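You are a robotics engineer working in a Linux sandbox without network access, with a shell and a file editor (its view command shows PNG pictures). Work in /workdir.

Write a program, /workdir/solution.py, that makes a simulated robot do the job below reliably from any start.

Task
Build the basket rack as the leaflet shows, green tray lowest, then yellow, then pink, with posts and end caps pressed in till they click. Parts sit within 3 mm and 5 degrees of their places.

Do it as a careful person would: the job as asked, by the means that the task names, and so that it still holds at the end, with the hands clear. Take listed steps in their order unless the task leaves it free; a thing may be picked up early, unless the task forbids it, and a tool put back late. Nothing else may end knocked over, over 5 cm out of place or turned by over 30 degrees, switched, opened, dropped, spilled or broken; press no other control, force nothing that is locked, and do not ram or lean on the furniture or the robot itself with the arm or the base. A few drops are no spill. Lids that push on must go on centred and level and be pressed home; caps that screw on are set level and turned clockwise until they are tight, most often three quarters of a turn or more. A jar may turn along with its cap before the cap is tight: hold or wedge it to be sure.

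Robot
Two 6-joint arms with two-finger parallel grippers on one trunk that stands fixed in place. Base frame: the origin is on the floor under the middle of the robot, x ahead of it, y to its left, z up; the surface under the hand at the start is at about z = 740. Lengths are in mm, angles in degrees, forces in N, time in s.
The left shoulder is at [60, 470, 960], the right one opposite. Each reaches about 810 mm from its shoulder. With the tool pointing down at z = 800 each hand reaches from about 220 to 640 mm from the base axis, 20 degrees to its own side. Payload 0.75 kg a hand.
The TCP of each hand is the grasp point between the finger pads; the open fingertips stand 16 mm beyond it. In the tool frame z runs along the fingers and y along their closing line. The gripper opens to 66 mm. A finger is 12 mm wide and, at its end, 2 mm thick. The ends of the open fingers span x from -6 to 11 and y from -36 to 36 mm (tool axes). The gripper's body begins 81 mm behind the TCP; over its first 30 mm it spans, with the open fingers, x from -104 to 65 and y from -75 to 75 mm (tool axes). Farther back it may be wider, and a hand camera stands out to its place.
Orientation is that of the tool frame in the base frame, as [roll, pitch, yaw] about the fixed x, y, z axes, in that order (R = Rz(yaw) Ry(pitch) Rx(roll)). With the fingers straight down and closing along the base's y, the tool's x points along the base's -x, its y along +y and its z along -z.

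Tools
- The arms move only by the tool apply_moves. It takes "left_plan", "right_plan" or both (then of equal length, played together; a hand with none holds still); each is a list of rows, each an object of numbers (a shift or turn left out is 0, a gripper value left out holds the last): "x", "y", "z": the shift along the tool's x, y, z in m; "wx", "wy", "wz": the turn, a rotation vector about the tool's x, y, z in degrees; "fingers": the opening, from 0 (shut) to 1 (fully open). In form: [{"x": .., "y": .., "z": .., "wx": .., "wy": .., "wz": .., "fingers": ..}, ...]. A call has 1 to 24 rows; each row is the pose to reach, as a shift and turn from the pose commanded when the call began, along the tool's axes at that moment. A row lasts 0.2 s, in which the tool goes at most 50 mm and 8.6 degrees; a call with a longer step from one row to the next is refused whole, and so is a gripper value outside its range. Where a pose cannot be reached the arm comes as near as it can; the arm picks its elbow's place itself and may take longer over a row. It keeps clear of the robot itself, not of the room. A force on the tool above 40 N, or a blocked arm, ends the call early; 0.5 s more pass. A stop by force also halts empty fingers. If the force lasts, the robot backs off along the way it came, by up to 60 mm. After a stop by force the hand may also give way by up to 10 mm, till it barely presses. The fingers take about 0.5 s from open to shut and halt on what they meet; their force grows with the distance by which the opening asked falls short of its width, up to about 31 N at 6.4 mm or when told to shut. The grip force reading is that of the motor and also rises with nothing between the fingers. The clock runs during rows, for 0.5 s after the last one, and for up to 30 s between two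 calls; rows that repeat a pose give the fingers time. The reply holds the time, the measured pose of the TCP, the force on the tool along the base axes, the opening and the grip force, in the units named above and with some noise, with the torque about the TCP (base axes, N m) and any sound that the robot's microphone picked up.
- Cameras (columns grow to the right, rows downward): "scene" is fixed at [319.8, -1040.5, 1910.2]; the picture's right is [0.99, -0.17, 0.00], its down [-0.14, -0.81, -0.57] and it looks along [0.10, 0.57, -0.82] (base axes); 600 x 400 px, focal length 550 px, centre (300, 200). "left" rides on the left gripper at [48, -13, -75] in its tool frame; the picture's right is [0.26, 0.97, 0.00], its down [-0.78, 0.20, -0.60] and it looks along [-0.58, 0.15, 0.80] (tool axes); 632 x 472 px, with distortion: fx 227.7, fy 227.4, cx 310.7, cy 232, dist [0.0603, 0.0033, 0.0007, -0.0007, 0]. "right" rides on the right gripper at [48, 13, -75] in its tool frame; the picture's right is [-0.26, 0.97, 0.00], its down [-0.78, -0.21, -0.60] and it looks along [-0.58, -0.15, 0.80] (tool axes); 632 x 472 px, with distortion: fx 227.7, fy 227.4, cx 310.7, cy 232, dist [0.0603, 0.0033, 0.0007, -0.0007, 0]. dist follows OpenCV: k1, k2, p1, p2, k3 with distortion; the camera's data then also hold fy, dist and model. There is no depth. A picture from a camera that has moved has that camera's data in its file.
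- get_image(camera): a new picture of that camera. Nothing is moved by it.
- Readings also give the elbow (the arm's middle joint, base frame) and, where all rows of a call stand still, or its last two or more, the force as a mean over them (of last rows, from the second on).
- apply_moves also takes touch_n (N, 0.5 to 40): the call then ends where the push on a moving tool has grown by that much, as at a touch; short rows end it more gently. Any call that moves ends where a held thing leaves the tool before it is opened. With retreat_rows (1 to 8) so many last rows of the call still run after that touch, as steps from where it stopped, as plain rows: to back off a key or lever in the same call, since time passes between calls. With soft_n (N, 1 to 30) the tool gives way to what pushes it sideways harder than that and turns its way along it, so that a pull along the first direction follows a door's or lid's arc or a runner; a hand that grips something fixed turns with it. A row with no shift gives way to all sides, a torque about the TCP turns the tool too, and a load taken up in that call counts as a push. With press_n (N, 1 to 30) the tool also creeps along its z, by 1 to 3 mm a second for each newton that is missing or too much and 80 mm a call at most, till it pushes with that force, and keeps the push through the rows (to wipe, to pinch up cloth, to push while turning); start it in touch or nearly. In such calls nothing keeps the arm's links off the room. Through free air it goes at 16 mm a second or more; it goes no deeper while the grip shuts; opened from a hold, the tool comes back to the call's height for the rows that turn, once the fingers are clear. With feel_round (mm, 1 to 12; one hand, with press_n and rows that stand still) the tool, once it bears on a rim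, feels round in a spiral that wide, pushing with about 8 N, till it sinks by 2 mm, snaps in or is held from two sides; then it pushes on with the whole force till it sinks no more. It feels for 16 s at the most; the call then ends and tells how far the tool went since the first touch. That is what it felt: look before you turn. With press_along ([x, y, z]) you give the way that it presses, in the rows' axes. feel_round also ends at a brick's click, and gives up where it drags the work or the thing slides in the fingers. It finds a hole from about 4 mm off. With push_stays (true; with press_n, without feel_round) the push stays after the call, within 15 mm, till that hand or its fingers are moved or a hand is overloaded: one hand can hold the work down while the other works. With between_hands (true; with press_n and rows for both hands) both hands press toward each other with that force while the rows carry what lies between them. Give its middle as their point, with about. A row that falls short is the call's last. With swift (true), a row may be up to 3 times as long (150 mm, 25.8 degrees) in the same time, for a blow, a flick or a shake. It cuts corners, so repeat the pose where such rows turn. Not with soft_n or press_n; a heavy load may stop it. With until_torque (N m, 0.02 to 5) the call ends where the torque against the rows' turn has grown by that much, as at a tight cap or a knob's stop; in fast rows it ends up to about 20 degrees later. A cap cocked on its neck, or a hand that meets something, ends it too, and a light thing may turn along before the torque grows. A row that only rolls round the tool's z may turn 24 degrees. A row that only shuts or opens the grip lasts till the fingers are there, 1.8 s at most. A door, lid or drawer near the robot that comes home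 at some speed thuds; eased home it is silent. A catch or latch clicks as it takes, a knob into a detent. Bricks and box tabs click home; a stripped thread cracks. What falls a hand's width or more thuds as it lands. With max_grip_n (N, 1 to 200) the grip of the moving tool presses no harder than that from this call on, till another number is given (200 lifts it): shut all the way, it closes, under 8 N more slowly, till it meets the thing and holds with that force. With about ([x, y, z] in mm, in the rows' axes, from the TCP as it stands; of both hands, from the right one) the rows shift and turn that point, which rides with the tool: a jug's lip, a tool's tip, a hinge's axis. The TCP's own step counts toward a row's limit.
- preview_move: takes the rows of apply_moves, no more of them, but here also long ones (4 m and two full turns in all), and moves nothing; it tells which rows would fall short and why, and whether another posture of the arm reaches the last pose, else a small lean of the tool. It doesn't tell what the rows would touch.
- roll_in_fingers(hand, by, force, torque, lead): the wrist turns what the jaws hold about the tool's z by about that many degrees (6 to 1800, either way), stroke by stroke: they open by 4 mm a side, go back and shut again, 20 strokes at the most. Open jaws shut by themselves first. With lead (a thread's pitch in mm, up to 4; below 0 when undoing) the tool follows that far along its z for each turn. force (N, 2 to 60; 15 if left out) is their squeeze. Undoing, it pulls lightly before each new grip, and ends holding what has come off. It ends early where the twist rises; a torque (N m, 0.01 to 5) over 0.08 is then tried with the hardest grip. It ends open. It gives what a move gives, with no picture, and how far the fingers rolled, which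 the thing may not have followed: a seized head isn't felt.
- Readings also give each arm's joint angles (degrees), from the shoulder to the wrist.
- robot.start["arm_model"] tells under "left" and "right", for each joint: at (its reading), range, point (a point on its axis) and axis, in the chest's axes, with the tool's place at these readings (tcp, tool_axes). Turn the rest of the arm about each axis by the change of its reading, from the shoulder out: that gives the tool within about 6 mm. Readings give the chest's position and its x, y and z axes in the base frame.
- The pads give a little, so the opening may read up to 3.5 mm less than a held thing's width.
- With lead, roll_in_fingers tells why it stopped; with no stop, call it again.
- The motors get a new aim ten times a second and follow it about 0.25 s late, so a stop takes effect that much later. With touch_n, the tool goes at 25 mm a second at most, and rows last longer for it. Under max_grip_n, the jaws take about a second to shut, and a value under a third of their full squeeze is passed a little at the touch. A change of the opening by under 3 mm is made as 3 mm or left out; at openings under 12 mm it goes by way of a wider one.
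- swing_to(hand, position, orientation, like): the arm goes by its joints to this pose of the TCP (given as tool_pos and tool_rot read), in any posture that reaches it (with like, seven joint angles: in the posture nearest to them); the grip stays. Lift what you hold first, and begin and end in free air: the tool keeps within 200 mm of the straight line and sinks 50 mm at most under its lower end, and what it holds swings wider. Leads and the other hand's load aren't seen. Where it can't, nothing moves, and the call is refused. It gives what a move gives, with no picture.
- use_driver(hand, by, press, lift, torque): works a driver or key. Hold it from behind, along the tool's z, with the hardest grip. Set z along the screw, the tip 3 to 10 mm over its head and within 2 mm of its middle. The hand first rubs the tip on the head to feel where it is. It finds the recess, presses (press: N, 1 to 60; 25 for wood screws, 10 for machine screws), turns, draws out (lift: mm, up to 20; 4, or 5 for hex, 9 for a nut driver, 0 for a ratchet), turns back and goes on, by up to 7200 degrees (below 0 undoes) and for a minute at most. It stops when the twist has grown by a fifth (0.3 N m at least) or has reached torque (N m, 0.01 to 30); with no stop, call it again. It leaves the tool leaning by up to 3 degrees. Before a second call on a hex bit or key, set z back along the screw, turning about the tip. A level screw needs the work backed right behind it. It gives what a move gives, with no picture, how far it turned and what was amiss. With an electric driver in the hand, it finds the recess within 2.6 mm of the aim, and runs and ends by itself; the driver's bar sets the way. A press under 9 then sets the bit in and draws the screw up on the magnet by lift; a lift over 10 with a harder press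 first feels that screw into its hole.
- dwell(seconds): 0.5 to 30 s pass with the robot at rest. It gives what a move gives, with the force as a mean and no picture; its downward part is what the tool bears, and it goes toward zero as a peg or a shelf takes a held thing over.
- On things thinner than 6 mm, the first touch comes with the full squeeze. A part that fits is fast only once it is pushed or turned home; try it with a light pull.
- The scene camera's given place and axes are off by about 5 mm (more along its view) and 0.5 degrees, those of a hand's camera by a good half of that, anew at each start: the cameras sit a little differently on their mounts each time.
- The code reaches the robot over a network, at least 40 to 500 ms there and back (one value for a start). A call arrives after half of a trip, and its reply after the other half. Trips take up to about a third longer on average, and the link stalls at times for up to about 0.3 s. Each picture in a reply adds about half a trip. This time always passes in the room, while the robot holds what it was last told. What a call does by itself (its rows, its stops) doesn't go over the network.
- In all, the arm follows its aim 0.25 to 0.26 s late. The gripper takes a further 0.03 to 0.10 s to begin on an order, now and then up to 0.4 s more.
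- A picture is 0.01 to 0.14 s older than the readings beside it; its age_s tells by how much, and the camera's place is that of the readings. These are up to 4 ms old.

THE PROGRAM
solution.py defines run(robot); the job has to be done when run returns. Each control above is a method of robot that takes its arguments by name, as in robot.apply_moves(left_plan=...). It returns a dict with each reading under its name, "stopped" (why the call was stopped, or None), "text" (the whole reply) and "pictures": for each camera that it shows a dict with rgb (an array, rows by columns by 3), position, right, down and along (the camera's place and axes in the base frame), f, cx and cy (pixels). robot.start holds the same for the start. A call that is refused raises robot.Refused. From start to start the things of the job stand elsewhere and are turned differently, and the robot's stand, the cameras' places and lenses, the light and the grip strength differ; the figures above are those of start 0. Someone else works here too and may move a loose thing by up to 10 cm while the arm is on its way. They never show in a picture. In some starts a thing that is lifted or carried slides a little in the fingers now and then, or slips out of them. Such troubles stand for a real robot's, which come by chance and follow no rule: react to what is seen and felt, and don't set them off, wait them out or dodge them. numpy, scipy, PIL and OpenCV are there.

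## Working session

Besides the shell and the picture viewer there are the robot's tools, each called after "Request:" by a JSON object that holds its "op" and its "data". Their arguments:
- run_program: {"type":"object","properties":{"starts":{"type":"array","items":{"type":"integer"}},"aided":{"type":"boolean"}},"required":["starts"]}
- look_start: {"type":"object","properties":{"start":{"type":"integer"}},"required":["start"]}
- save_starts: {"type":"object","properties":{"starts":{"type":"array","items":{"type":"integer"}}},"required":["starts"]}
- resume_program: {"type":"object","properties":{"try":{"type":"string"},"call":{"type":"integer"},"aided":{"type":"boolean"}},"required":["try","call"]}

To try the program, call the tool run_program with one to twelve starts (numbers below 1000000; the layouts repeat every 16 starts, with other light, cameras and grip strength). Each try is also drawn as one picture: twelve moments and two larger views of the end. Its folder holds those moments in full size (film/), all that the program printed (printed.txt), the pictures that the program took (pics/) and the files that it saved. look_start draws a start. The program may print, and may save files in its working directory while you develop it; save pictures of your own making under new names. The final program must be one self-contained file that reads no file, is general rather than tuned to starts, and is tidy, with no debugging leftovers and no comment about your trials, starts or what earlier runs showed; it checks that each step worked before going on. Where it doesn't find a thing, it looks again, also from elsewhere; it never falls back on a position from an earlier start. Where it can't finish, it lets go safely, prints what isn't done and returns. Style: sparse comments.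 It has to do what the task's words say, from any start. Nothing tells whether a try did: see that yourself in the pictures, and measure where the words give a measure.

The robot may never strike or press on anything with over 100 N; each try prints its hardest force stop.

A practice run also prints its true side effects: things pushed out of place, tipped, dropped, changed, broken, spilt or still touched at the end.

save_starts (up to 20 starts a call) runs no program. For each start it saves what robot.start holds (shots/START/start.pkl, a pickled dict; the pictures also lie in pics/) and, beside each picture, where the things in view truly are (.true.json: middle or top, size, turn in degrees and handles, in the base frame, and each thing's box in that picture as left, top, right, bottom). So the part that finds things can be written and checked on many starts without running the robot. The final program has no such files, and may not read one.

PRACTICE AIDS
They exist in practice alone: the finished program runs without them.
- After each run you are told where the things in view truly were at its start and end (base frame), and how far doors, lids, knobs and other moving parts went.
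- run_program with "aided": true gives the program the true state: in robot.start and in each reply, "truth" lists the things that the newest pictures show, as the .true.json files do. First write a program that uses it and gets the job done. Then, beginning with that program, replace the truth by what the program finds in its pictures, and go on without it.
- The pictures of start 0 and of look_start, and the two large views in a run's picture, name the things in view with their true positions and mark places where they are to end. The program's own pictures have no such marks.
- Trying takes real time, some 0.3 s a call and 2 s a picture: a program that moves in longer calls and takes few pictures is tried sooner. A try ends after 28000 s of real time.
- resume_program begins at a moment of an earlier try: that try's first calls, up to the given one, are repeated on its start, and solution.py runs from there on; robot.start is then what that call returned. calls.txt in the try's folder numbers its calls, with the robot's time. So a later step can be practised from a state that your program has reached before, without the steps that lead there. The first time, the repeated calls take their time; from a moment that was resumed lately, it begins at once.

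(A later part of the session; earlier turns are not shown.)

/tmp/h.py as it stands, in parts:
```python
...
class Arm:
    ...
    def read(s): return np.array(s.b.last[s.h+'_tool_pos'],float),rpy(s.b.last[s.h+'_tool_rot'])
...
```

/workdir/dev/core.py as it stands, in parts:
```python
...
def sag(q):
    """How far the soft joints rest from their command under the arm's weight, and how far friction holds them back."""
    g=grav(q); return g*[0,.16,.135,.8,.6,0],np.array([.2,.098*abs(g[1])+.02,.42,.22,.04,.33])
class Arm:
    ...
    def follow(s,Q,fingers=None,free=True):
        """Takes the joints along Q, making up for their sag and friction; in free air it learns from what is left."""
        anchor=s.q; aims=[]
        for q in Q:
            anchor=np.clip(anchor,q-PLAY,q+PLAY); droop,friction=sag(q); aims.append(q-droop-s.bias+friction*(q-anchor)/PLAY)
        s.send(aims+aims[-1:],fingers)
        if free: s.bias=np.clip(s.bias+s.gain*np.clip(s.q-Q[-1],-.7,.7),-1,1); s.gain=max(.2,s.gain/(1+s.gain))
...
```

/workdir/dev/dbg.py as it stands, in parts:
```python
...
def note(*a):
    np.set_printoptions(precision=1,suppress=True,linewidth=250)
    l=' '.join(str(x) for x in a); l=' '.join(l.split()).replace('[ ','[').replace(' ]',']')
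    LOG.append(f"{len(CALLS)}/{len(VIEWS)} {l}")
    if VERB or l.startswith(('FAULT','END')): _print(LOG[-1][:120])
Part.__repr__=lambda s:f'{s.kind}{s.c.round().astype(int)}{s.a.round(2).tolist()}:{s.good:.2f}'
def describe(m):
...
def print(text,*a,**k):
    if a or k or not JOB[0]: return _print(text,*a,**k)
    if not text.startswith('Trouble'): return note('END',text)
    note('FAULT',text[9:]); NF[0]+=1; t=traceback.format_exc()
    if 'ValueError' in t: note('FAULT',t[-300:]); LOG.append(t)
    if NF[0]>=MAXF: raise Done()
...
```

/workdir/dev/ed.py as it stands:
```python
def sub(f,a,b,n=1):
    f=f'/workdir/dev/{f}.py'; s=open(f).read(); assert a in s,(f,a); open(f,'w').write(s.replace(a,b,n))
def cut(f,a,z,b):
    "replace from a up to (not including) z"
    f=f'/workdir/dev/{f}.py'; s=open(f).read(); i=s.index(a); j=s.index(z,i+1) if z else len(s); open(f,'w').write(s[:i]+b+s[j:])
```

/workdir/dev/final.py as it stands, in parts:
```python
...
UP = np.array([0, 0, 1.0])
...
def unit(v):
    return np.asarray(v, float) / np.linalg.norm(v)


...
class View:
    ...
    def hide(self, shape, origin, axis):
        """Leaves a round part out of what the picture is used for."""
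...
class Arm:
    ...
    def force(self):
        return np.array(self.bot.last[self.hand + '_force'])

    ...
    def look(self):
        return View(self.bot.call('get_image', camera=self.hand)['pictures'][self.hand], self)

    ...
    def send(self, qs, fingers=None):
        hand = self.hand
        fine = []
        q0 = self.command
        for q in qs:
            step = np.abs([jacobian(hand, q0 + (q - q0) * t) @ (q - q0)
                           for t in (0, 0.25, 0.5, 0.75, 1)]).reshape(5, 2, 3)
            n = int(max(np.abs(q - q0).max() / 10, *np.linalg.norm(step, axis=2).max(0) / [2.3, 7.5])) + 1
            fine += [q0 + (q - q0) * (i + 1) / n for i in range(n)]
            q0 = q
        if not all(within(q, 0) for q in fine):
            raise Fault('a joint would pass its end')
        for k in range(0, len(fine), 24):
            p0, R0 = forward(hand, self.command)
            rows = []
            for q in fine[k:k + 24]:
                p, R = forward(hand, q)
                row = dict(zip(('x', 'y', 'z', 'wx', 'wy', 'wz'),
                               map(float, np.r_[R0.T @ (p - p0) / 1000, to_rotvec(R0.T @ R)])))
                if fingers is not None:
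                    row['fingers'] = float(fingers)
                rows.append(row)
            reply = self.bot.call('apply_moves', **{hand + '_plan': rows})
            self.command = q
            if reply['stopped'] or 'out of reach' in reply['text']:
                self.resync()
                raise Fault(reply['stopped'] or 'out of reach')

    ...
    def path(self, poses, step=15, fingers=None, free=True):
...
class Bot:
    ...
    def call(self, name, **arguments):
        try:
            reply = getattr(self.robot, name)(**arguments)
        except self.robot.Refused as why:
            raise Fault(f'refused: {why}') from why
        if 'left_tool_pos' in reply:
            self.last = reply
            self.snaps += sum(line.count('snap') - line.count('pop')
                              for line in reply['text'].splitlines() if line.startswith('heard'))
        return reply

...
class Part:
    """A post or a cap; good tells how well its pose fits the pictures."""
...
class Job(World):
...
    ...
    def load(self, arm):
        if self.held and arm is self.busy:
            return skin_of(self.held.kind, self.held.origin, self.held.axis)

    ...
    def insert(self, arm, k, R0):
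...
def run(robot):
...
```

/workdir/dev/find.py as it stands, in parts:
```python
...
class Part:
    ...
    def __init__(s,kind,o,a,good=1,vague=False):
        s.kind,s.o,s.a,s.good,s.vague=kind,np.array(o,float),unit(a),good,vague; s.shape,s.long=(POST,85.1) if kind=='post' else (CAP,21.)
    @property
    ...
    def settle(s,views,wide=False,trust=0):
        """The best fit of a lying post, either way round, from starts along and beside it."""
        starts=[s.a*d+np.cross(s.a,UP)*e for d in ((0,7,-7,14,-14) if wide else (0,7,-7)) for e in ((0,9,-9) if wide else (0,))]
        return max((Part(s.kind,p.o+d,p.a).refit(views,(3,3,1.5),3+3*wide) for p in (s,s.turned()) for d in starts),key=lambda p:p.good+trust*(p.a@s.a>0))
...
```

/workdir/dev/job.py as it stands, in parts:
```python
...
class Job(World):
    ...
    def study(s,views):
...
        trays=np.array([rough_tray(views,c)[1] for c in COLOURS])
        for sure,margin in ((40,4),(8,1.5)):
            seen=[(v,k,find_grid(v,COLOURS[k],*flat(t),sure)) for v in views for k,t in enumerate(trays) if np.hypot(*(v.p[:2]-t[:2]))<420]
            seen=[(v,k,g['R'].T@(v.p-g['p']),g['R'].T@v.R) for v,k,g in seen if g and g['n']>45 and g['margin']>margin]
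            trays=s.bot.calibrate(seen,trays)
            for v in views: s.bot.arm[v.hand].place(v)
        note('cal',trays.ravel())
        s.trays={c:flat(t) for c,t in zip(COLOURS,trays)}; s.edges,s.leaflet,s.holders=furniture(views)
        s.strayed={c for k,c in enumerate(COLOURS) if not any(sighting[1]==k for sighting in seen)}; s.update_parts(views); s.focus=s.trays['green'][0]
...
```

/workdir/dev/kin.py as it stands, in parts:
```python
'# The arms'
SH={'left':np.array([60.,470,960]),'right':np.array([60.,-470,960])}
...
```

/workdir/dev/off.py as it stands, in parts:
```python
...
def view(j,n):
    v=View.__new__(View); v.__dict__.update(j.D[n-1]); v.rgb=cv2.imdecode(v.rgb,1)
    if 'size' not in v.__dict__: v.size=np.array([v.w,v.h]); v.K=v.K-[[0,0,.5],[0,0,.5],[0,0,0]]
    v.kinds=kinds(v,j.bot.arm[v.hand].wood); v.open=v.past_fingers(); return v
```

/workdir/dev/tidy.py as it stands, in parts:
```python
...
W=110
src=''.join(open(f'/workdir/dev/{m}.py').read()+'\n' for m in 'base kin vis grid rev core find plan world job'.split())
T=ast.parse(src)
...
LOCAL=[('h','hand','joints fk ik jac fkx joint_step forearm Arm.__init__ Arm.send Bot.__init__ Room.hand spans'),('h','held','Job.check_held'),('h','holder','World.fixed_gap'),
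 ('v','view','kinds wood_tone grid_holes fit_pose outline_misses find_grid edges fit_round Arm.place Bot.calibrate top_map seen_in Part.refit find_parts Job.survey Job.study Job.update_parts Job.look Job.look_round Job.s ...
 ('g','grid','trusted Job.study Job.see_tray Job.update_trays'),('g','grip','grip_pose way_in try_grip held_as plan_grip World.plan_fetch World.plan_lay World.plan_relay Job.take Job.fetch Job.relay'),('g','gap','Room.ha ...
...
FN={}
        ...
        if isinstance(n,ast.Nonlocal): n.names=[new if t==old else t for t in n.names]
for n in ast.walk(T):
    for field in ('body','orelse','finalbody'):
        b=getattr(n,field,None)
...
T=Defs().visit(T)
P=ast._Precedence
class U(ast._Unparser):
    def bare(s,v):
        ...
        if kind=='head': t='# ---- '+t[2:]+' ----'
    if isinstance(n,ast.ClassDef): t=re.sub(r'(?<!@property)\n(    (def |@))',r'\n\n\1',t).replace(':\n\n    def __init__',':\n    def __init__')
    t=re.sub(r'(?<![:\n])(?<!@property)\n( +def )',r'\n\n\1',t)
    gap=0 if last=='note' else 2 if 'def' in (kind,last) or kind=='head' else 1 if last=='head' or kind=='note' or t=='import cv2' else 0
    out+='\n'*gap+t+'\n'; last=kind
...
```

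```bash
cd /workdir; python3 - <<'Q'
import sys; sys.path.insert(0,'dev')
from ed import *
sub('core',"    @property\n    def force(s): return np.array(s.b.last[s.h+'_force'])\n","")
sub('dbg',"Part.__repr__=","Arm.force=property(lambda s:np.array(s.b.last[s.h+'_force']))\nPart.__repr__=")
sub('core',"Takes the joints along Q, making up for their sag and friction; in free air it learns from what is left.","Moves the joints, making up for their sag and friction; in free air it learns from what is left.")
sub('core',"How far the soft joints rest from their command under the arm's weight, and how far friction holds them back.","How far the soft joints droop under the arm's weight, and how far friction holds them back.")
sub('core',"\nMOUNT=","\n'# Moving the arms'\nMOUNT=")
sub('kin',"'# The arms'","'# Kinematics'")
sub('tidy',"P=ast._Precedence\n","""attrs={n.attr for n in ast.walk(T) if isinstance(n,ast.Attribute) and isinstance(n.ctx,ast.Load)}
print('methods never called',[k for k,f in FN.items() if '.' in k and f.name not in attrs and f.name!='__init__'],'attrs never read',{n.attr for n in ast.walk(T) if isinstance(n,ast.Attribute)}-attrs)
P=ast._Precedence
""")
Q
python3 dev/tidy.py /workdir/dev/final.py; sed -n 900,1130p dev/final.py; grep -n '"""\|#' dev/final.py | sed -n 52,200p | cut -c1-130
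```

```text
unused furniture {'edges'}
unused route {'up'}
never read set()
methods never called ['Part.c', 'Job.fetch', 'Job.relay', 'Job.nudge', 'Job.take_tray'] attrs never read set()
2653 lines


def seen_in(views, c, n=5):
    """The views that show a point best."""
    out = []
    for view in views:
        d = (c - view.p) @ view.R
        u = np.round(view.pix(d)).astype(int)
        if d[2] > 30 and ((u > 12) & (u < view.size - 12)).all() and view.open[u[1], u[0]]:
            out.append((np.linalg.norm(d) ** 2 / (view.p[2] - c[2] + 1e-6), len(out), view))
    return [view for d, _, view in sorted(out) if d > 0][:n]


class Part:
    """A post or a cap; good tells how well its pose fits the pictures."""

    def __init__(self, kind, origin, axis, good=1, vague=False):
        self.kind, self.origin, self.axis, self.good, self.vague = (kind, np.array(origin, float), unit(axis),
                                                                    good, vague)
        self.shape, self.long = (POST, 85.1) if kind == 'post' else (CAP, 21.0)

    @property
    def c(self):
        return self.origin + self.axis * self.long / 2

    def refit(self, views, sig=(3, 3, 1), tilt=3, reach=(6, 4, 3, 2), floor=0):
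        V = seen_in(views, self.centre + self.axis * self.long * 0.3 * (self.axis[2] > 0.7))
        if not V:
            return Part(self.kind, self.origin, self.axis, 0)
        if self.kind == 'post' and self.axis[2] > 0.7:
            floor = self.origin[2] + 28
        fit = fit_round(self.shape, self.origin, self.axis, [(view, view.p, view.R) for view in V], sig, tilt,
                        self.long / 2, reach, floor)
        return Part(self.kind, fit['origin'], fit['axis'], fit['good'])

    def settle(self, views, wide=False, trust=0):
        """The best fit of a lying post, either way round, from starts along and beside it."""
        starts = [self.axis * d + np.cross(self.axis, UP) * e for d in (
            (0, 7, -7, 14, -14) if wide else (0, 7, -7)) for e in ((0, 9, -9) if wide else (0,))]
        return max((Part(self.kind, p.origin + d, p.axis).refit(views, (3, 3, 1.5), 3 + 3 * wide)
                    for p in (self, self.turned()) for d in starts),
                   key=lambda p: p.good + trust * (p.axis @ self.axis > 0))

    def tumble(self, views, trust=0):
        """The best fit of a cap among all the ways in which it can rest."""
        away = unit((self.centre - views[-1].p) * [1, 1, 0])
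        axes = [UP, -UP] + [Rz(az) @ Ry(-22 * (az % 30 > 0))[:, 0] for az in range(0, 360, 15)]
        rough = [Part('cap', self.centre + away * d - a * 10.5, a).refit(views, (3, 3, 1.5), 8, (6, 4, 3))
                 for a in axes for d in (0, 4, -4)]
        fits = [p.refit(views, (1, 1, 1), 8, (3, 2, 2)) for p in sorted(rough, key=lambda p: -p.good)[:12]]
        return max([self] + fits,
                   key=lambda p: p.good + trust * (p.axis @ self.axis > 0.9) + 0.03 * (p is self)).level()

    def level(self):
        axis = UP * np.sign(self.axis[2])
        return (Part('cap', self.centre - axis * self.long / 2, axis, self.good)
                if self.kind == 'cap' and abs(self.axis[2]) > 0.85 else self)

    def turned(self):
        return Part(self.kind, self.origin + self.axis * self.long, -self.axis, self.good)

    def covers(self, X, Y, r):
        t = np.clip((X - self.centre[0]) * self.axis[0] + (Y - self.centre[1]) * self.axis[1],
                    -self.long / 2 + 6, self.long / 2 - 6)
        return np.hypot(X - self.centre[0] - t * self.axis[0], Y - self.centre[1] - t * self.axis[1]) < r


def best_fit(starts, views, enough=0.75):
    """The best of the fits from these starts; the first is taken if it is good enough."""
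    first = starts[0].refit(views, (3, 3, 1.5), 3)
    if first.good > enough:
        return first
    return max([first] + [p.refit(views, (4, 4, 4), 10).refit(views, (2, 2, 2), 5, (3, 2))
                          for p in starts[1:]],
               key=lambda p: p.good - 0.05 * (p is not first))


def find_parts(views, free, upright, z, tumbled):
    """Posts and caps on a floor at height z; if tumbled, also in the poses that a fall leaves them in."""
    i, j = np.nonzero(free)
    part = np.s_[max(0, i.min() - 30):i.max() + 30, max(0, j.min() - 30):j.max() + 30]
    X, Y, free, upright = (M[part] for M in (MAP_X, MAP_Y, free, upright))
    parts = []
    pale = top_map(views, z + 87, ['pale'], X, Y)[0][0]
    low = top_map(views, z + 60, ['pale'], X, Y)[0][0]
    S, A = match(pale, disc(9), lambda u, view: (np.hypot(u, view) > 13) & disc(19)(u, view), 20, against=0.7)
    S *= free * upright * ramp(cv2.blur(low, (5, 5)), 0.15, 0.4)
    while S.max() > 0.55:
        score, t = peak(S, A, X, Y)
        S[np.hypot(X - t[0], Y - t[1]) < 18] = 0
        p = Part('post', [t[0], t[1], z + 3], UP).refit(views, (3, 3, 2), 1)
        if score + p.good > 1.25 and p.good > 0.45:
            parts.append(p)
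    if tumbled:
        for view in views:
            for p in parts:
                view.hide(p.shape, p.origin, p.axis)
    white = top_map(views, z + 11, ['white'], X, Y, tumbled and z == TABLE)[0][0]
    S, A = match(white, box(41, 8), lambda u, view: box(50, 17)(u, view) & ~box(44, 12)(u, view), 54,
                 np.arange(0, 180, 5), 0.6)
    S *= free
    while S.max() > 0.5 - 0.15 * tumbled:
        score, t = peak(S, A, X, Y)
        S[np.hypot(X - t[0], Y - t[1]) < 12] = 0
        if white[box(41, 8)(*local(t, X, Y))].mean() < 0.7 - 0.2 * tumbled:
            continue
        axes = [Rz(t[2]) @ Ry(slope)[:, 0] for slope in (0, 14, -14, 28, -28)[:5 if tumbled else 1]]
        p = best_fit([Part('post', np.r_[t[:2], z + 10.5 + 40 * abs(a[2])] - 42.5 * a, a) for a in axes],
                     views)
        p = p.settle(views)
        if p.good > 0.3 + 0.1 * tumbled:
            parts.append(p)
            white[p.covers(X, Y, 13)] = 0
            S[p.covers(X, Y, 17)] = 0
    S, A = match(white, disc(9), lambda u, view: (np.hypot(u, view) > 14) & disc(20)(u, view), 20)
    S *= free
    while S.max() > 0.5:
        score, t = peak(S, A, X, Y)
        S[np.hypot(X - t[0], Y - t[1]) < 18] = 0
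        p = Part('cap', [t[0], t[1], z], UP).refit(views, (3, 3, 1.5), 3)
        if tumbled:
            p = p.tumble(views, 0.05)
        if score + p.good > 1.1 and p.good > 0.5 * tumbled:
            parts.append(p)
    return parts


# ---- Room, grips and paths ----


def block(lo, hi, step):
    G = np.stack(np.meshgrid(*[np.linspace(a, b, int((b - a) / step) + 2) for a, b in zip(lo, hi)]),
                 -1).reshape(-1, len(lo))
    return G[((G == lo) | (G == hi)).any(1)]


def finger_points():
    Z = [17.5, 14, 10, 6, 2, -3, -9, -16, -24, -33, -44, -55]
    at = [-55, -40, -20, 0, 17.5]
    P = []
    for z in Z:
        x0, x1, t = (np.interp(z, at, f)
                     for f in ([-28, -22, -14, -6.5, -1.5], [27, 23, 17, 11, 7.5], [26, 23, 18, 10, 2]))
        P += [[x, y, z] for x in np.linspace(x0, x1, 3 if z < 8 else 2) for y in (0, t)]
    return np.array(P)


JAW = finger_points()
TIPS = np.array([[-1.5, 0, 17.5], [7.5, 0, 17.5]])


def tube(r, zs, n=10):
    return np.array([[r * np.cos(t), r * np.sin(t), z] for z in zs for t in np.arange(n) * 2 * np.pi / n])


BODY = {h: np.vstack([block([-27, -75, -100], [20, 75, -73], 18), block([-20, -50, -73], [20, 50, -58], 20),
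                      block([30, 0, -98], [66, 26, -72], 16) * [1, s, 1],
                      block([-110, -21, -135], [-45, 21, -83], 20), tube(38, range(-120, -250, -20))])
        for h, s in (('right', 1), ('left', -1))}


def jaws(opening):
    J = JAW + [0, opening / 2, 0]
    return np.vstack([J, J * [1, -1, 1]])


TRAY = [([0, 0, 4.5], [122, 72, 4.5])] + [
    b for s in (-1, 1) for b in (([0, 80 * s, 13], [90, 8, 13]), ([131 * s, 0, 22], [9, 88, 22]),
                                 ([114 * s, 76, 22], [26, 12, 22]), ([114 * s, -76, 22], [26, 12, 22]))]
TRAY_SKIN = np.array([[u, v, z] for z in (0, 22, 44) for u in np.linspace(-140, 140, 21)
                      for v in np.linspace(-88, 88, 13) if z == 0 or abs(u) == 140 or abs(v) == 88])
TRAY_SKIN[(np.abs(TRAY_SKIN[:, :2]) == [140, 88]).all(1), :2] *= [0.97, 0.955]
SOCKETS = np.array([[u, v, 44] for u in (-126.2, 126.2) for v in (-73.9, 73.9)])
TIER = 110.3
FEET = SOCKETS * [1, 1, 0]


def slab(p, R, c, half, give=0):
    return p + R @ c, R, half, False, give


def rod(c, axis, r, long):
    return c, frame(axis), [r, 1000.0, long / 2], True, 0


def solid_of(part):
    return rod(part.centre, part.axis, 10.5 if part.kind == 'post' else 11, part.long)


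def skin_of(kind, origin, axis):
    return origin + tube(10.5, np.linspace(0, 85, 8) if kind == 'post' else (0, 10, 20), 6) @ frame(axis).T


class Room:
    """Boxes and cylinders that the hand has to keep clear of."""

    def __init__(self, solids):
        self.centre, self.R, self.half, self.round, self.give = [np.array(t) for t in zip(*solids)]
        self.size = np.abs(self.R * np.where(self.half > 500, self.half[:, :1], self.half)[:, None]).sum(2)

    def gap(self, P, most=20):
        k = ((self.centre + self.size + most > P.min(0)) & (self.centre - self.size - most < P.max(0))).all(1)
        if not k.any():
            return most
        q = np.abs((P - self.centre[k, None]) @ self.R[k])
        r = self.round[k]
        q[r, :, 0] = np.hypot(q[r, :, 0], q[r, :, 1])
        q -= self.half[k, None]
        d = np.sqrt((np.maximum(q, 0) ** 2).sum(2)) + np.minimum(q.max(2), 0)
        return min(most, (d.min(1) + self.give[k]).min())

    def hand(self, hand, p, R, opening, load=None, fingers=True):
        """Least clearance of the hand and its load; the body needs 5 mm more than the fingers."""
        B = BODY[hand] @ R.T + p
        gap = min(self.gap(B, 25), B[:, 2].min() - TABLE) - 5
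        if fingers and gap > -5:
            gap = min(gap, self.gap(jaws(opening) @ R.T + p))
        if load is not None and gap > -5:
            gap = min(gap, self.gap(load @ R.T + p))
        return gap

    def posture(self, arm, q, opening, load=None):
        """Least clearance of the whole arm, and the height of its lowest point."""
        p, R = true_pose(arm.hand, q, arm.errors)
        low = (jaws(opening) if load is None else np.vstack([jaws(opening), load])) @ R[2]
        return np.array([min(self.hand(arm.hand, p, R, opening, load),
                             self.gap(forearm(arm.hand, q), 55) - 35), low.min() + p[2]])


def forearm(hand, q):
    return SHOULDER[hand] + (Ry(q[1] + UPPER_BEND)[:, 2] * UPPER_ARM
914:    """A post or a cap; good tells how well its pose fits the pictures."""
936:        """The best fit of a lying post, either way round, from starts along and beside it."""
944:        """The best fit of a cap among all the ways in which it can rest."""
968:    """The best of the fits from these starts; the first is taken if it is good enough."""
978:    """Posts and caps on a floor at height z; if tumbled, also in the poses that a fall leaves them in."""
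1027:# ---- Room, grips and paths ----
1094:    """Boxes and cylinders that the hand has to keep clear of."""
1112:        """Least clearance of the hand and its load; the body needs 5 mm more than the fingers."""
1122:        """Least clearance of the whole arm, and the height of its lowest point."""
1150:    """Joint path that keeps clear and high, save where it leaves the start and nears the goal."""
1186:    """Tool axes for a round part that is gripped from the side opposite r; lean 0 is from its top."""
1210:    """Ways to hold a part, each with the variants that clutter may call for."""
1237:    """Where the hand looks from, and where it starts its last approach."""
1267:    """The part's pose in the tool frame. A cap on its side that is taken like a ball may turn any way in the
1268:    fingers."""
1276:    """Tool axes that point a held part along a, all the way round it."""
1288:    """Cost of a grip that hides the socket from the hand's camera."""
1323:    """Cheapest grip on a part, counting what then(held) asks for the way on."""
1343:    """Directions in which a lying part can be pushed, each with the place to push on."""
1366:    """A grip on a tray's rim, as the tray's pose in the tool frame. To lift, the tilted fingers lock against
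1367:    a short wall; to drag, they only pinch."""
1405:    """Cost of coming to a tray's rim or leaving it."""
1415:    """Cost and joint path that take a held tray, kept level, from start to goal."""
1441:# ---- What to do next ----
1465:    """What is known of the things on the table, and the choice of the next move."""
1512:        """The things in the way; with tiers, as they will be when the rack has so many trays and their
1513:        posts."""
1534:        """Room between a tray at t and the holders, the leaflet and the table's edges."""
1567:        """Cheapest way to take one of the parts straight to one of the sockets: cost, arm, part, grip."""
1603:        """Parts that no hand could take once the rack stands."""
1608:        """A clear spot to lay a held part down where the arm taker, if any, can take it well: cost, tool
1609:        pose, part."""
1655:        """Cheapest way to lay one of the parts down in a better place: arm, part, grip, taker."""
1676:        """Cheapest push with shut fingers that gets one of the parts out of a corner: arm, part, tool pose,
1677:        stroke."""
1724:        """Cheapest way to take a tray to a goal: cost, (arm, grip, goal)."""
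1753:        """A move of a tray to a clear place from which it can be lifted onto the rack."""
1789:        """The next thing to do, as the name of a Job method and its arguments."""
1846:# ---- The job ----
1848:# Survey poses: x, y, z, bearing, lean, roll.
1859:    """Carries out the moves. busy is the arm at work, held its part, carried its tray, focus the place to
1860:    look at after a fault."""
1917:        """Calibrates the arms on the trays and maps the table."""
1934:        """Brings the loose parts up to date, on the whole table or round a centre."""
1976:        """The parts that stand loose in the rack's open sockets."""
1996:        """Costs and postures from which the arm's camera sees a point past the fingers and their load."""
2026:        """Pictures of a place from a few well-spread points."""
2065:        """Brings the trays in view up to date; the next one to go on the rack may be at any height."""
2100:        """Looks from place to place for as long as a tray or a part is missing."""
2120:        """Measures a loose part anew and tells whether it still lies about as planned."""
2172:        """Measures how the held part sits in the fingers."""
2202:            # A poor outline says little about the distance from the camera.
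2209:        """Whether the socket's place is in view, and its middle if its rim was found."""
2214:        """Pushes straight down, harder and harder, till a snap is heard."""
2226:        """Stirs a held part on its socket's rim, so that its chamfer can draw it in."""
2232:        """Takes the held part to one of the sockets and presses it home."""
2268:        """Lowers the held part into a socket, trying round about if it misses; returns the socket's place."""
2323:        """Presses a part that stands in its socket on its top, with shut fingers."""
2381:        """Drags or carries a tray to a place on the table, or stacks it on the rack."""
2424:        """Takes the tray back to where it lay, as high as may be, since its far end may hang low."""
2464:        """Takes the gripped tray to the goal in stages, checking each time how it sits in the fingers."""
2476:        """Sets the other hand where its camera sees the rack's top and the tray that is to come."""
2503:        """The far legs go in first: that end rides on the posts under its own weight till it drops in."""
2558:        """After a fault: frees the hand, unless it still holds a post or cap, and raises it."""
2580:        """Makes one move, or tells that there is none."""
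2619:        """Puts down whatever a hand still holds and takes both hands clear."""
```

```bash
cd /workdir; python3 - <<'Q'
import sys; sys.path.insert(0,'dev')
from ed import *
sub('tidy',"for n in ast.walk(T):\n    if isinstance(n,ast.Attribute): n.attr","FN['Part.c'].name='centre'\nfor n in ast.walk(T):\n    if isinstance(n,ast.Attribute): n.attr")
sub('tidy'," Part.refit find_parts Job.survey"," Part.refit Job.survey")
sub('find',"        for v in views:\n            for p in parts: v.hide(","        for view in views:\n            for p in parts: view.hide(")
sub('find',"s.kind,s.o,s.a,s.good,s.vague=kind,np.array(o,float),unit(a),good,vague;","s.kind,s.good,s.vague=kind,good,vague; s.o,s.a=np.array(o,float),unit(a);")
sub('find',"        starts=[s.a*d+np.cross(s.a,UP)*e for d in ((0,7,-7,14,-14) if wide else (0,7,-7)) for e in ((0,9,-9) if wide else (0,))]","        along,beside=((0,7,-7,14,-14),(0,9,-9)) if wide else ((0,7,-7),(0,))\n        starts=[s.a*d+np.cross(s.a,UP)*e for d in along for e in beside]")
sub('plan',"point a held part along a,","point a held part along an axis,")
Q
python3 dev/tidy.py /workdir/dev/final.py
cat > dev/replay.py <<'Q'
import sys,pickle,importlib.util,numpy as np,cv2,hashlib,types
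def build(path):
    m=types.ModuleType('m'); src=open(path).read() if path.endswith('final.py') else ''.join(open(f'/workdir/dev/{k}.py').read()+'\n' for k in 'base kin vis grid rev core find plan world job'.split())+'def note(*a): pass\nArm.force=0\n'
    exec(compile(src,path,'exec'),m.__dict__); return m
L,D,X=pickle.load(open(f'/workdir/runs/{sys.argv[2]}/log.pkl','rb'))
class End(BaseException): pass
class R:
    class Refused(Exception): pass
    def __init__(s): s.i=0; s.start=L[0][2]; s.log=[]
    def next(s,name,kw):
        s.log.append((name,kw))
        while s.i<len(L) and L[s.i][0]!=name:
            if name=='apply_moves' and s.i: return [l[2] for l in L[:s.i] if 'left_tool_pos' in l[2]][-1]|dict(text='')
            s.i+=1
        if s.i>=len(L) or len(s.log)>900: raise End()
        r=dict(L[s.i][2]); s.i+=1
        if name=='get_image':
            v=D[sum(l[0]==name for l in L[:s.i])-1]; K=v['K']
            r['pictures']={kw['camera']:dict(rgb=cv2.imdecode(v['rgb'],1),f=K[0,0],fy=K[1,1],cx=K[0,2]+.5,cy=K[1,2]+.5,dist=v['dist'],position=v['p0'],right=v['R0'][:,0],down=v['R0'][:,1],along=v['R0'][:,2])}
        return r
    def __getattr__(s,name): return lambda **kw:s.next(name,kw)
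r=R(); cv2.setNumThreads(1)
try: build(sys.argv[1]).run(r)
except End: pass
print(len(r.log),r.i,len(L),hashlib.md5(repr(r.log).encode()).hexdigest())
Q
export OMP_NUM_THREADS=1 OPENBLAS_NUM_THREADS=1; for s in 033_start24 033_start23; do (timeout 280 python3 dev/replay.py dev/final.py $s > /tmp/a.txt 2>&1 & timeout 280 python3 dev/replay.py src $s > /tmp/b.txt 2>&1; wait); tail -n 6 /tmp/a.txt /tmp/b.txt | cut -c1-200; done
```

```text
unused furniture {'edges'}
unused route {'up'}
never read set()
methods never called ['Job.fetch', 'Job.relay', 'Job.nudge', 'Job.take_tray'] attrs never read set()
2653 lines
==> /tmp/a.txt <==
The rack is built: all posts and end caps have clicked.
524 524 524 98d6e533cbde41a1ba7c2ce7aa48c571

==> /tmp/b.txt <==
The rack is built: all posts and end caps have clicked.
524 524 524 98d6e533cbde41a1ba7c2ce7aa48c571
==> /tmp/a.txt <==
Trouble: the part is not where it was
Trouble: the part is not where it was
Trouble: the part is not where it was
Trouble: the part is not where it was
Trouble: the part is not where it was
386 629 629 b4a4dcaefb32d9d66e372b8d103450e1

==> /tmp/b.txt <==
Trouble: the part is not where it was
Trouble: the part is not where it was
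Trouble: the part is not where it was
Trouble: the part is not where it was
Trouble: the part is not where it was
386 629 629 b4a4dcaefb32d9d66e372b8d103450e1
```

```bash
cd /workdir; cp dev/final.py solution.py; cp dev/final.py dev/final_034.py; grep -n "open(\|pickle\|note(\|import " solution.py
```

```text
9:from contextlib import suppress
10:from itertools import product
12:import cv2
13:import numpy as np
14:from scipy.spatial import cKDTree
15:from scipy.spatial.transform import Rotation
```

Request:
{"op": "run_program", "data": {"starts": [28,29,30,31,32]}}

```text
start 28: the program ran to its end; ended at 940 s after 540 calls; force stops 0; side effects: none; picture: runs/034_start28/film.png
truly, at the start (base frame, mm): basket tray middle [541.0, -199.0, 762.0], turned -91.0 degrees; basket tray middle [562.0, 108.0, 762.0], turned -93.0 degrees; basket tray middle [552.0, -554.0, 762.0], turned -82.0 degrees; rack post middle [331.0, 80.0, 751.0], turned -127.0 degrees; rack post middle [310.0, -77.0, 751.0], turned -126.0 degrees; rack post middle [324.0, -123.0, 751.0], turned -102.0 degrees; rack post middle [370.0, -195.0, 750.0], turned -64.0 degrees; rack post middle [353.0, -232.0, 751.0], turned 87.0 degrees; rack post middle [362.0, -333.0, 786.0], turned -90.0 degrees; rack post middle [315.0, -446.0, 751.0], turned 77.0 degrees; rack post middle [362.0, -443.0, 786.0], turned -90.0 degrees; end cap middle [361.0, 189.0, 750.0], turned -122.0 degrees; end cap middle [416.0, 103.0, 750.0], turned -70.0 degrees; end cap middle [392.0, -547.0, 750.0], turned -103.0 degrees; end cap middle [366.0, -638.0, 750.0], turned 97.0 degrees
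truly, at the end (base frame, mm): basket tray middle [560.0, -58.0, 762.0], turned -89.0 degrees; basket tray middle [560.0, -58.0, 872.0], turned -89.0 degrees; basket tray middle [560.0, -57.0, 982.0], turned -89.0 degrees; rack post middle [485.0, 67.0, 820.0], turned 51.0 degrees; rack post middle [632.0, 69.0, 930.0], turned 131.0 degrees; rack post middle [635.0, -184.0, 820.0], turned -76.0 degrees; rack post middle [487.0, -185.0, 930.0], turned -143.0 degrees; rack post middle [485.0, 68.0, 930.0], turned 46.0 degrees; rack post middle [635.0, -183.0, 930.0], turned -108.0 degrees; rack post middle [488.0, -185.0, 820.0], turned 96.0 degrees; end cap middle [632.0, 70.0, 1008.0], turned 163.0 degrees; end cap middle [484.0, 68.0, 1008.0], turned -85.0 degrees; end cap middle [487.0, -184.0, 1008.0], turned 2.0 degrees; end cap middle [635.0, -182.0, 1008.0], turned -134.0 degrees
Trouble: the part is not where it was
The rack is built: all posts and end caps have clicked.

start 29: the program ran to its end; ended at 811 s after 542 calls; force stops 0; side effects: none; picture: runs/034_start29/film.png
truly, at the start (base frame, mm): basket tray middle [593.0, -139.0, 762.0], turned -90.0 degrees; basket tray middle [620.0, 188.0, 762.0], turned -88.0 degrees; basket tray middle [793.0, -424.0, 762.0], turned 88.0 degrees; rack post middle [454.0, 186.0, 751.0], turned 75.0 degrees; rack post middle [462.0, 68.0, 786.0], turned -90.0 degrees; rack post middle [462.0, 13.0, 786.0], turned -90.0 degrees; rack post middle [449.0, -103.0, 751.0], turned 77.0 degrees; rack post middle [462.0, -177.0, 786.0], turned -90.0 degrees; rack post middle [462.0, -232.0, 786.0], turned -90.0 degrees; rack post middle [425.0, -293.0, 751.0], turned -102.0 degrees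; rack post middle [428.0, -491.0, 751.0], turned -93.0 degrees; end cap middle [388.0, 244.0, 750.0], turned -129.0 degrees; end cap middle [451.0, 209.0, 750.0], turned 21.0 degrees; end cap middle [540.0, -404.0, 750.0], turned -80.0 degrees; end cap middle [480.0, -462.0, 750.0], turned 25.0 degrees
truly, at the end (base frame, mm): basket tray middle [595.0, 3.0, 762.0], turned -92.0 degrees; basket tray middle [595.0, 3.0, 872.0], turned -92.0 degrees; basket tray middle [594.0, 4.0, 982.0], turned 88.0 degrees; rack post middle [673.0, 127.0, 930.0], turned -66.0 degrees; rack post middle [673.0, 126.0, 820.0], turned 27.0 degrees; rack post middle [526.0, 132.0, 820.0], turned -81.0 degrees; rack post middle [516.0, -120.0, 930.0], turned -7.0 degrees; rack post middle [526.0, 132.0, 930.0], turned -170.0 degrees; rack post middle [517.0, -120.0, 820.0], turned -102.0 degrees; rack post middle [664.0, -126.0, 930.0], turned -168.0 degrees; end cap middle [672.0, 127.0, 1008.0], turned 130.0 degrees; end cap middle [525.0, 132.0, 1008.0], turned -10.0 degrees; end cap middle [516.0, -120.0, 1008.0], turned -154.0 degrees; end cap middle [663.0, -125.0, 1008.0], turned -24.0 degrees
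The rack is built: all posts and end caps have clicked.

start 30: the program ran to its end; ended at 846 s after 518 calls; force stops 0; side effects: none; picture: runs/034_start30/film.png
truly, at the start (base frame, mm): basket tray middle [600.0, -178.0, 762.0], turned -94.0 degrees; basket tray middle [592.0, 197.0, 762.0], turned -94.0 degrees; basket tray middle [669.0, -556.0, 762.0], turned 5.0 degrees; rack post middle [350.0, -41.0, 751.0], turned 90.0 degrees; rack post middle [441.0, 25.0, 782.0], turned -67.0 degrees; rack post middle [412.0, -37.0, 786.0], turned -90.0 degrees; rack post middle [426.0, -140.0, 750.0], turned -85.0 degrees; rack post middle [426.0, -181.0, 750.0], turned 65.0 degrees; rack post middle [412.0, -282.0, 786.0], turned -90.0 degrees; rack post middle [467.0, -280.0, 751.0], turned 96.0 degrees; rack post middle [464.0, -518.0, 751.0], turned 179.0 degrees; end cap middle [367.0, 110.0, 750.0], turned -63.0 degrees; end cap middle [460.0, 160.0, 750.0], turned -95.0 degrees; end cap middle [480.0, -450.0, 750.0], turned -61.0 degrees; end cap middle [354.0, -499.0, 750.0], turned 10.0 degrees
truly, at the end (base frame, mm): basket tray middle [589.0, -16.0, 762.0], turned -86.0 degrees; basket tray middle [589.0, -15.0, 872.0], turned -86.0 degrees; basket tray middle [589.0, -15.0, 982.0], turned 94.0 degrees; rack post middle [654.0, 115.0, 930.0], turned 120.0 degrees; rack post middle [654.0, 115.0, 820.0], turned -115.0 degrees; rack post middle [507.0, 105.0, 820.0], turned 14.0 degrees; rack post middle [524.0, -146.0, 930.0], turned 144.0 degrees; rack post middle [507.0, 105.0, 930.0], turned -89.0 degrees; rack post middle [524.0, -147.0, 820.0], turned -80.0 degrees; rack post middle [671.0, -136.0, 930.0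], turned -120.0 degrees; end cap middle [507.0, 106.0, 1008.0], turned -78.0 degrees; end cap middle [654.0, 116.0, 1008.0], turned -25.0 degrees; end cap middle [524.0, -146.0, 1008.0], turned 14.0 degrees; end cap middle [671.0, -136.0, 1008.0], turned -53.0 degrees
The rack is built: all posts and end caps have clicked.

start 31: the program ran to its end; ended at 758 s after 514 calls; force stops 0; side effects: none; picture: runs/034_start31/film.png
truly, at the start (base frame, mm): basket tray middle [579.0, -172.0, 762.0], turned -86.0 degrees; basket tray middle [594.0, 186.0, 762.0], turned -82.0 degrees; basket tray middle [604.0, -488.0, 762.0], turned -101.0 degrees; rack post middle [457.0, 88.0, 751.0], turned 72.0 degrees; rack post middle [412.0, 17.0, 786.0], turned -90.0 degrees; rack post middle [358.0, -83.0, 751.0], turned -65.0 degrees; rack post middle [412.0, -93.0, 786.0], turned -90.0 degrees; rack post middle [401.0, -151.0, 750.0], turned -57.0 degrees; rack post middle [412.0, -283.0, 786.0], turned -90.0 degrees; rack post middle [412.0, -338.0, 786.0], turned -90.0 degrees; rack post middle [434.0, -440.0, 751.0], turned 171.0 degrees; end cap middle [394.0, 153.0, 750.0], turned -101.0 degrees; end cap middle [453.0, 223.0, 750.0], turned -169.0 degrees; end cap middle [408.0, -485.0, 750.0], turned -103.0 degrees; end cap middle [366.0, -562.0, 750.0], turned 90.0 degrees
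truly, at the end (base frame, mm): basket tray middle [571.0, -12.0, 762.0], turned -86.0 degrees; basket tray middle [570.0, -12.0, 872.0], turned -86.0 degrees; basket tray middle [570.0, -12.0, 982.0], turned -86.0 degrees; rack post middle [637.0, 119.0, 820.0], turned 124.0 degrees; rack post middle [489.0, 109.0, 820.0], turned -90.0 degrees; rack post middle [489.0, 109.0, 930.0], turned -151.0 degrees; rack post middle [636.0, 118.0, 930.0], turned -101.0 degrees; rack post middle [653.0, -133.0, 820.0], turned 36.0 degrees; rack post middle [505.0, -143.0, 930.0], turned 164.0 degrees; rack post middle [652.0, -133.0, 930.0], turned -139.0 degrees; rack post middle [505.0, -142.0, 820.0], turned -81.0 degrees; end cap middle [488.0, 109.0, 1008.0], turned 19.0 degrees; end cap middle [635.0, 119.0, 1008.0], turned -95.0 degrees; end cap middle [504.0, -143.0, 1008.0], turned 168.0 degrees; end cap middle [651.0, -133.0, 1008.0], turned 45.0 degrees
The rack is built: all posts and end caps have clicked.

start 32: the program ran to its end; ended at 1031 s after 579 calls; force stops 0; side effects: none; picture: runs/034_start32/film.png
truly, at the start (base frame, mm): basket tray middle [572.0, -160.0, 762.0], turned -90.0 degrees; basket tray middle [585.0, 183.0, 762.0], turned -81.0 degrees; basket tray middle [572.0, -475.0, 762.0], turned -90.0 degrees; rack post middle [361.0, 139.0, 751.0], turned -162.0 degrees; rack post middle [412.0, 17.0, 786.0], turned -90.0 degrees; rack post middle [412.0, -38.0, 786.0], turned -90.0 degrees; rack post middle [457.0, -97.0, 751.0], turned 66.0 degrees; rack post middle [433.0, -171.0, 751.0], turned -63.0 degrees; rack post middle [412.0, -283.0, 786.0], turned -90.0 degrees; rack post middle [412.0,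 -338.0, 786.0], turned -90.0 degrees; rack post middle [406.0, -545.0, 751.0], turned -138.0 degrees; end cap middle [406.0, 231.0, 750.0], turned -120.0 degrees; end cap middle [446.0, 160.0, 750.0], turned 107.0 degrees; end cap middle [393.0, -447.0, 750.0], turned -100.0 degrees; end cap middle [342.0, -630.0, 750.0], turned 91.0 degrees
truly, at the end (base frame, mm): basket tray middle [562.0, -43.0, 762.0], turned -91.0 degrees; basket tray middle [562.0, -43.0, 872.0], turned -91.0 degrees; basket tray middle [562.0, -42.0, 982.0], turned -91.0 degrees; rack post middle [637.0, 83.0, 930.0], turned 133.0 degrees; rack post middle [490.0, 85.0, 930.0], turned -91.0 degrees; rack post middle [634.0, -171.0, 820.0], turned -95.0 degrees; rack post middle [486.0, -168.0, 930.0], turned -103.0 degrees; rack post middle [634.0, -170.0, 930.0], turned -44.0 degrees; rack post middle [486.0, -168.0, 820.0], turned -100.0 degrees; end cap middle [638.0, 83.0, 1008.0], turned -40.0 degrees; end cap middle [490.0, 85.0, 1008.0], turned -149.0 degrees; end cap middle [486.0, -167.0, 1008.0], turned 171.0 degrees; end cap middle [634.0, -169.0, 1008.0], turned -128.0 degrees
The rack is built: all posts and end caps have clicked.
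```

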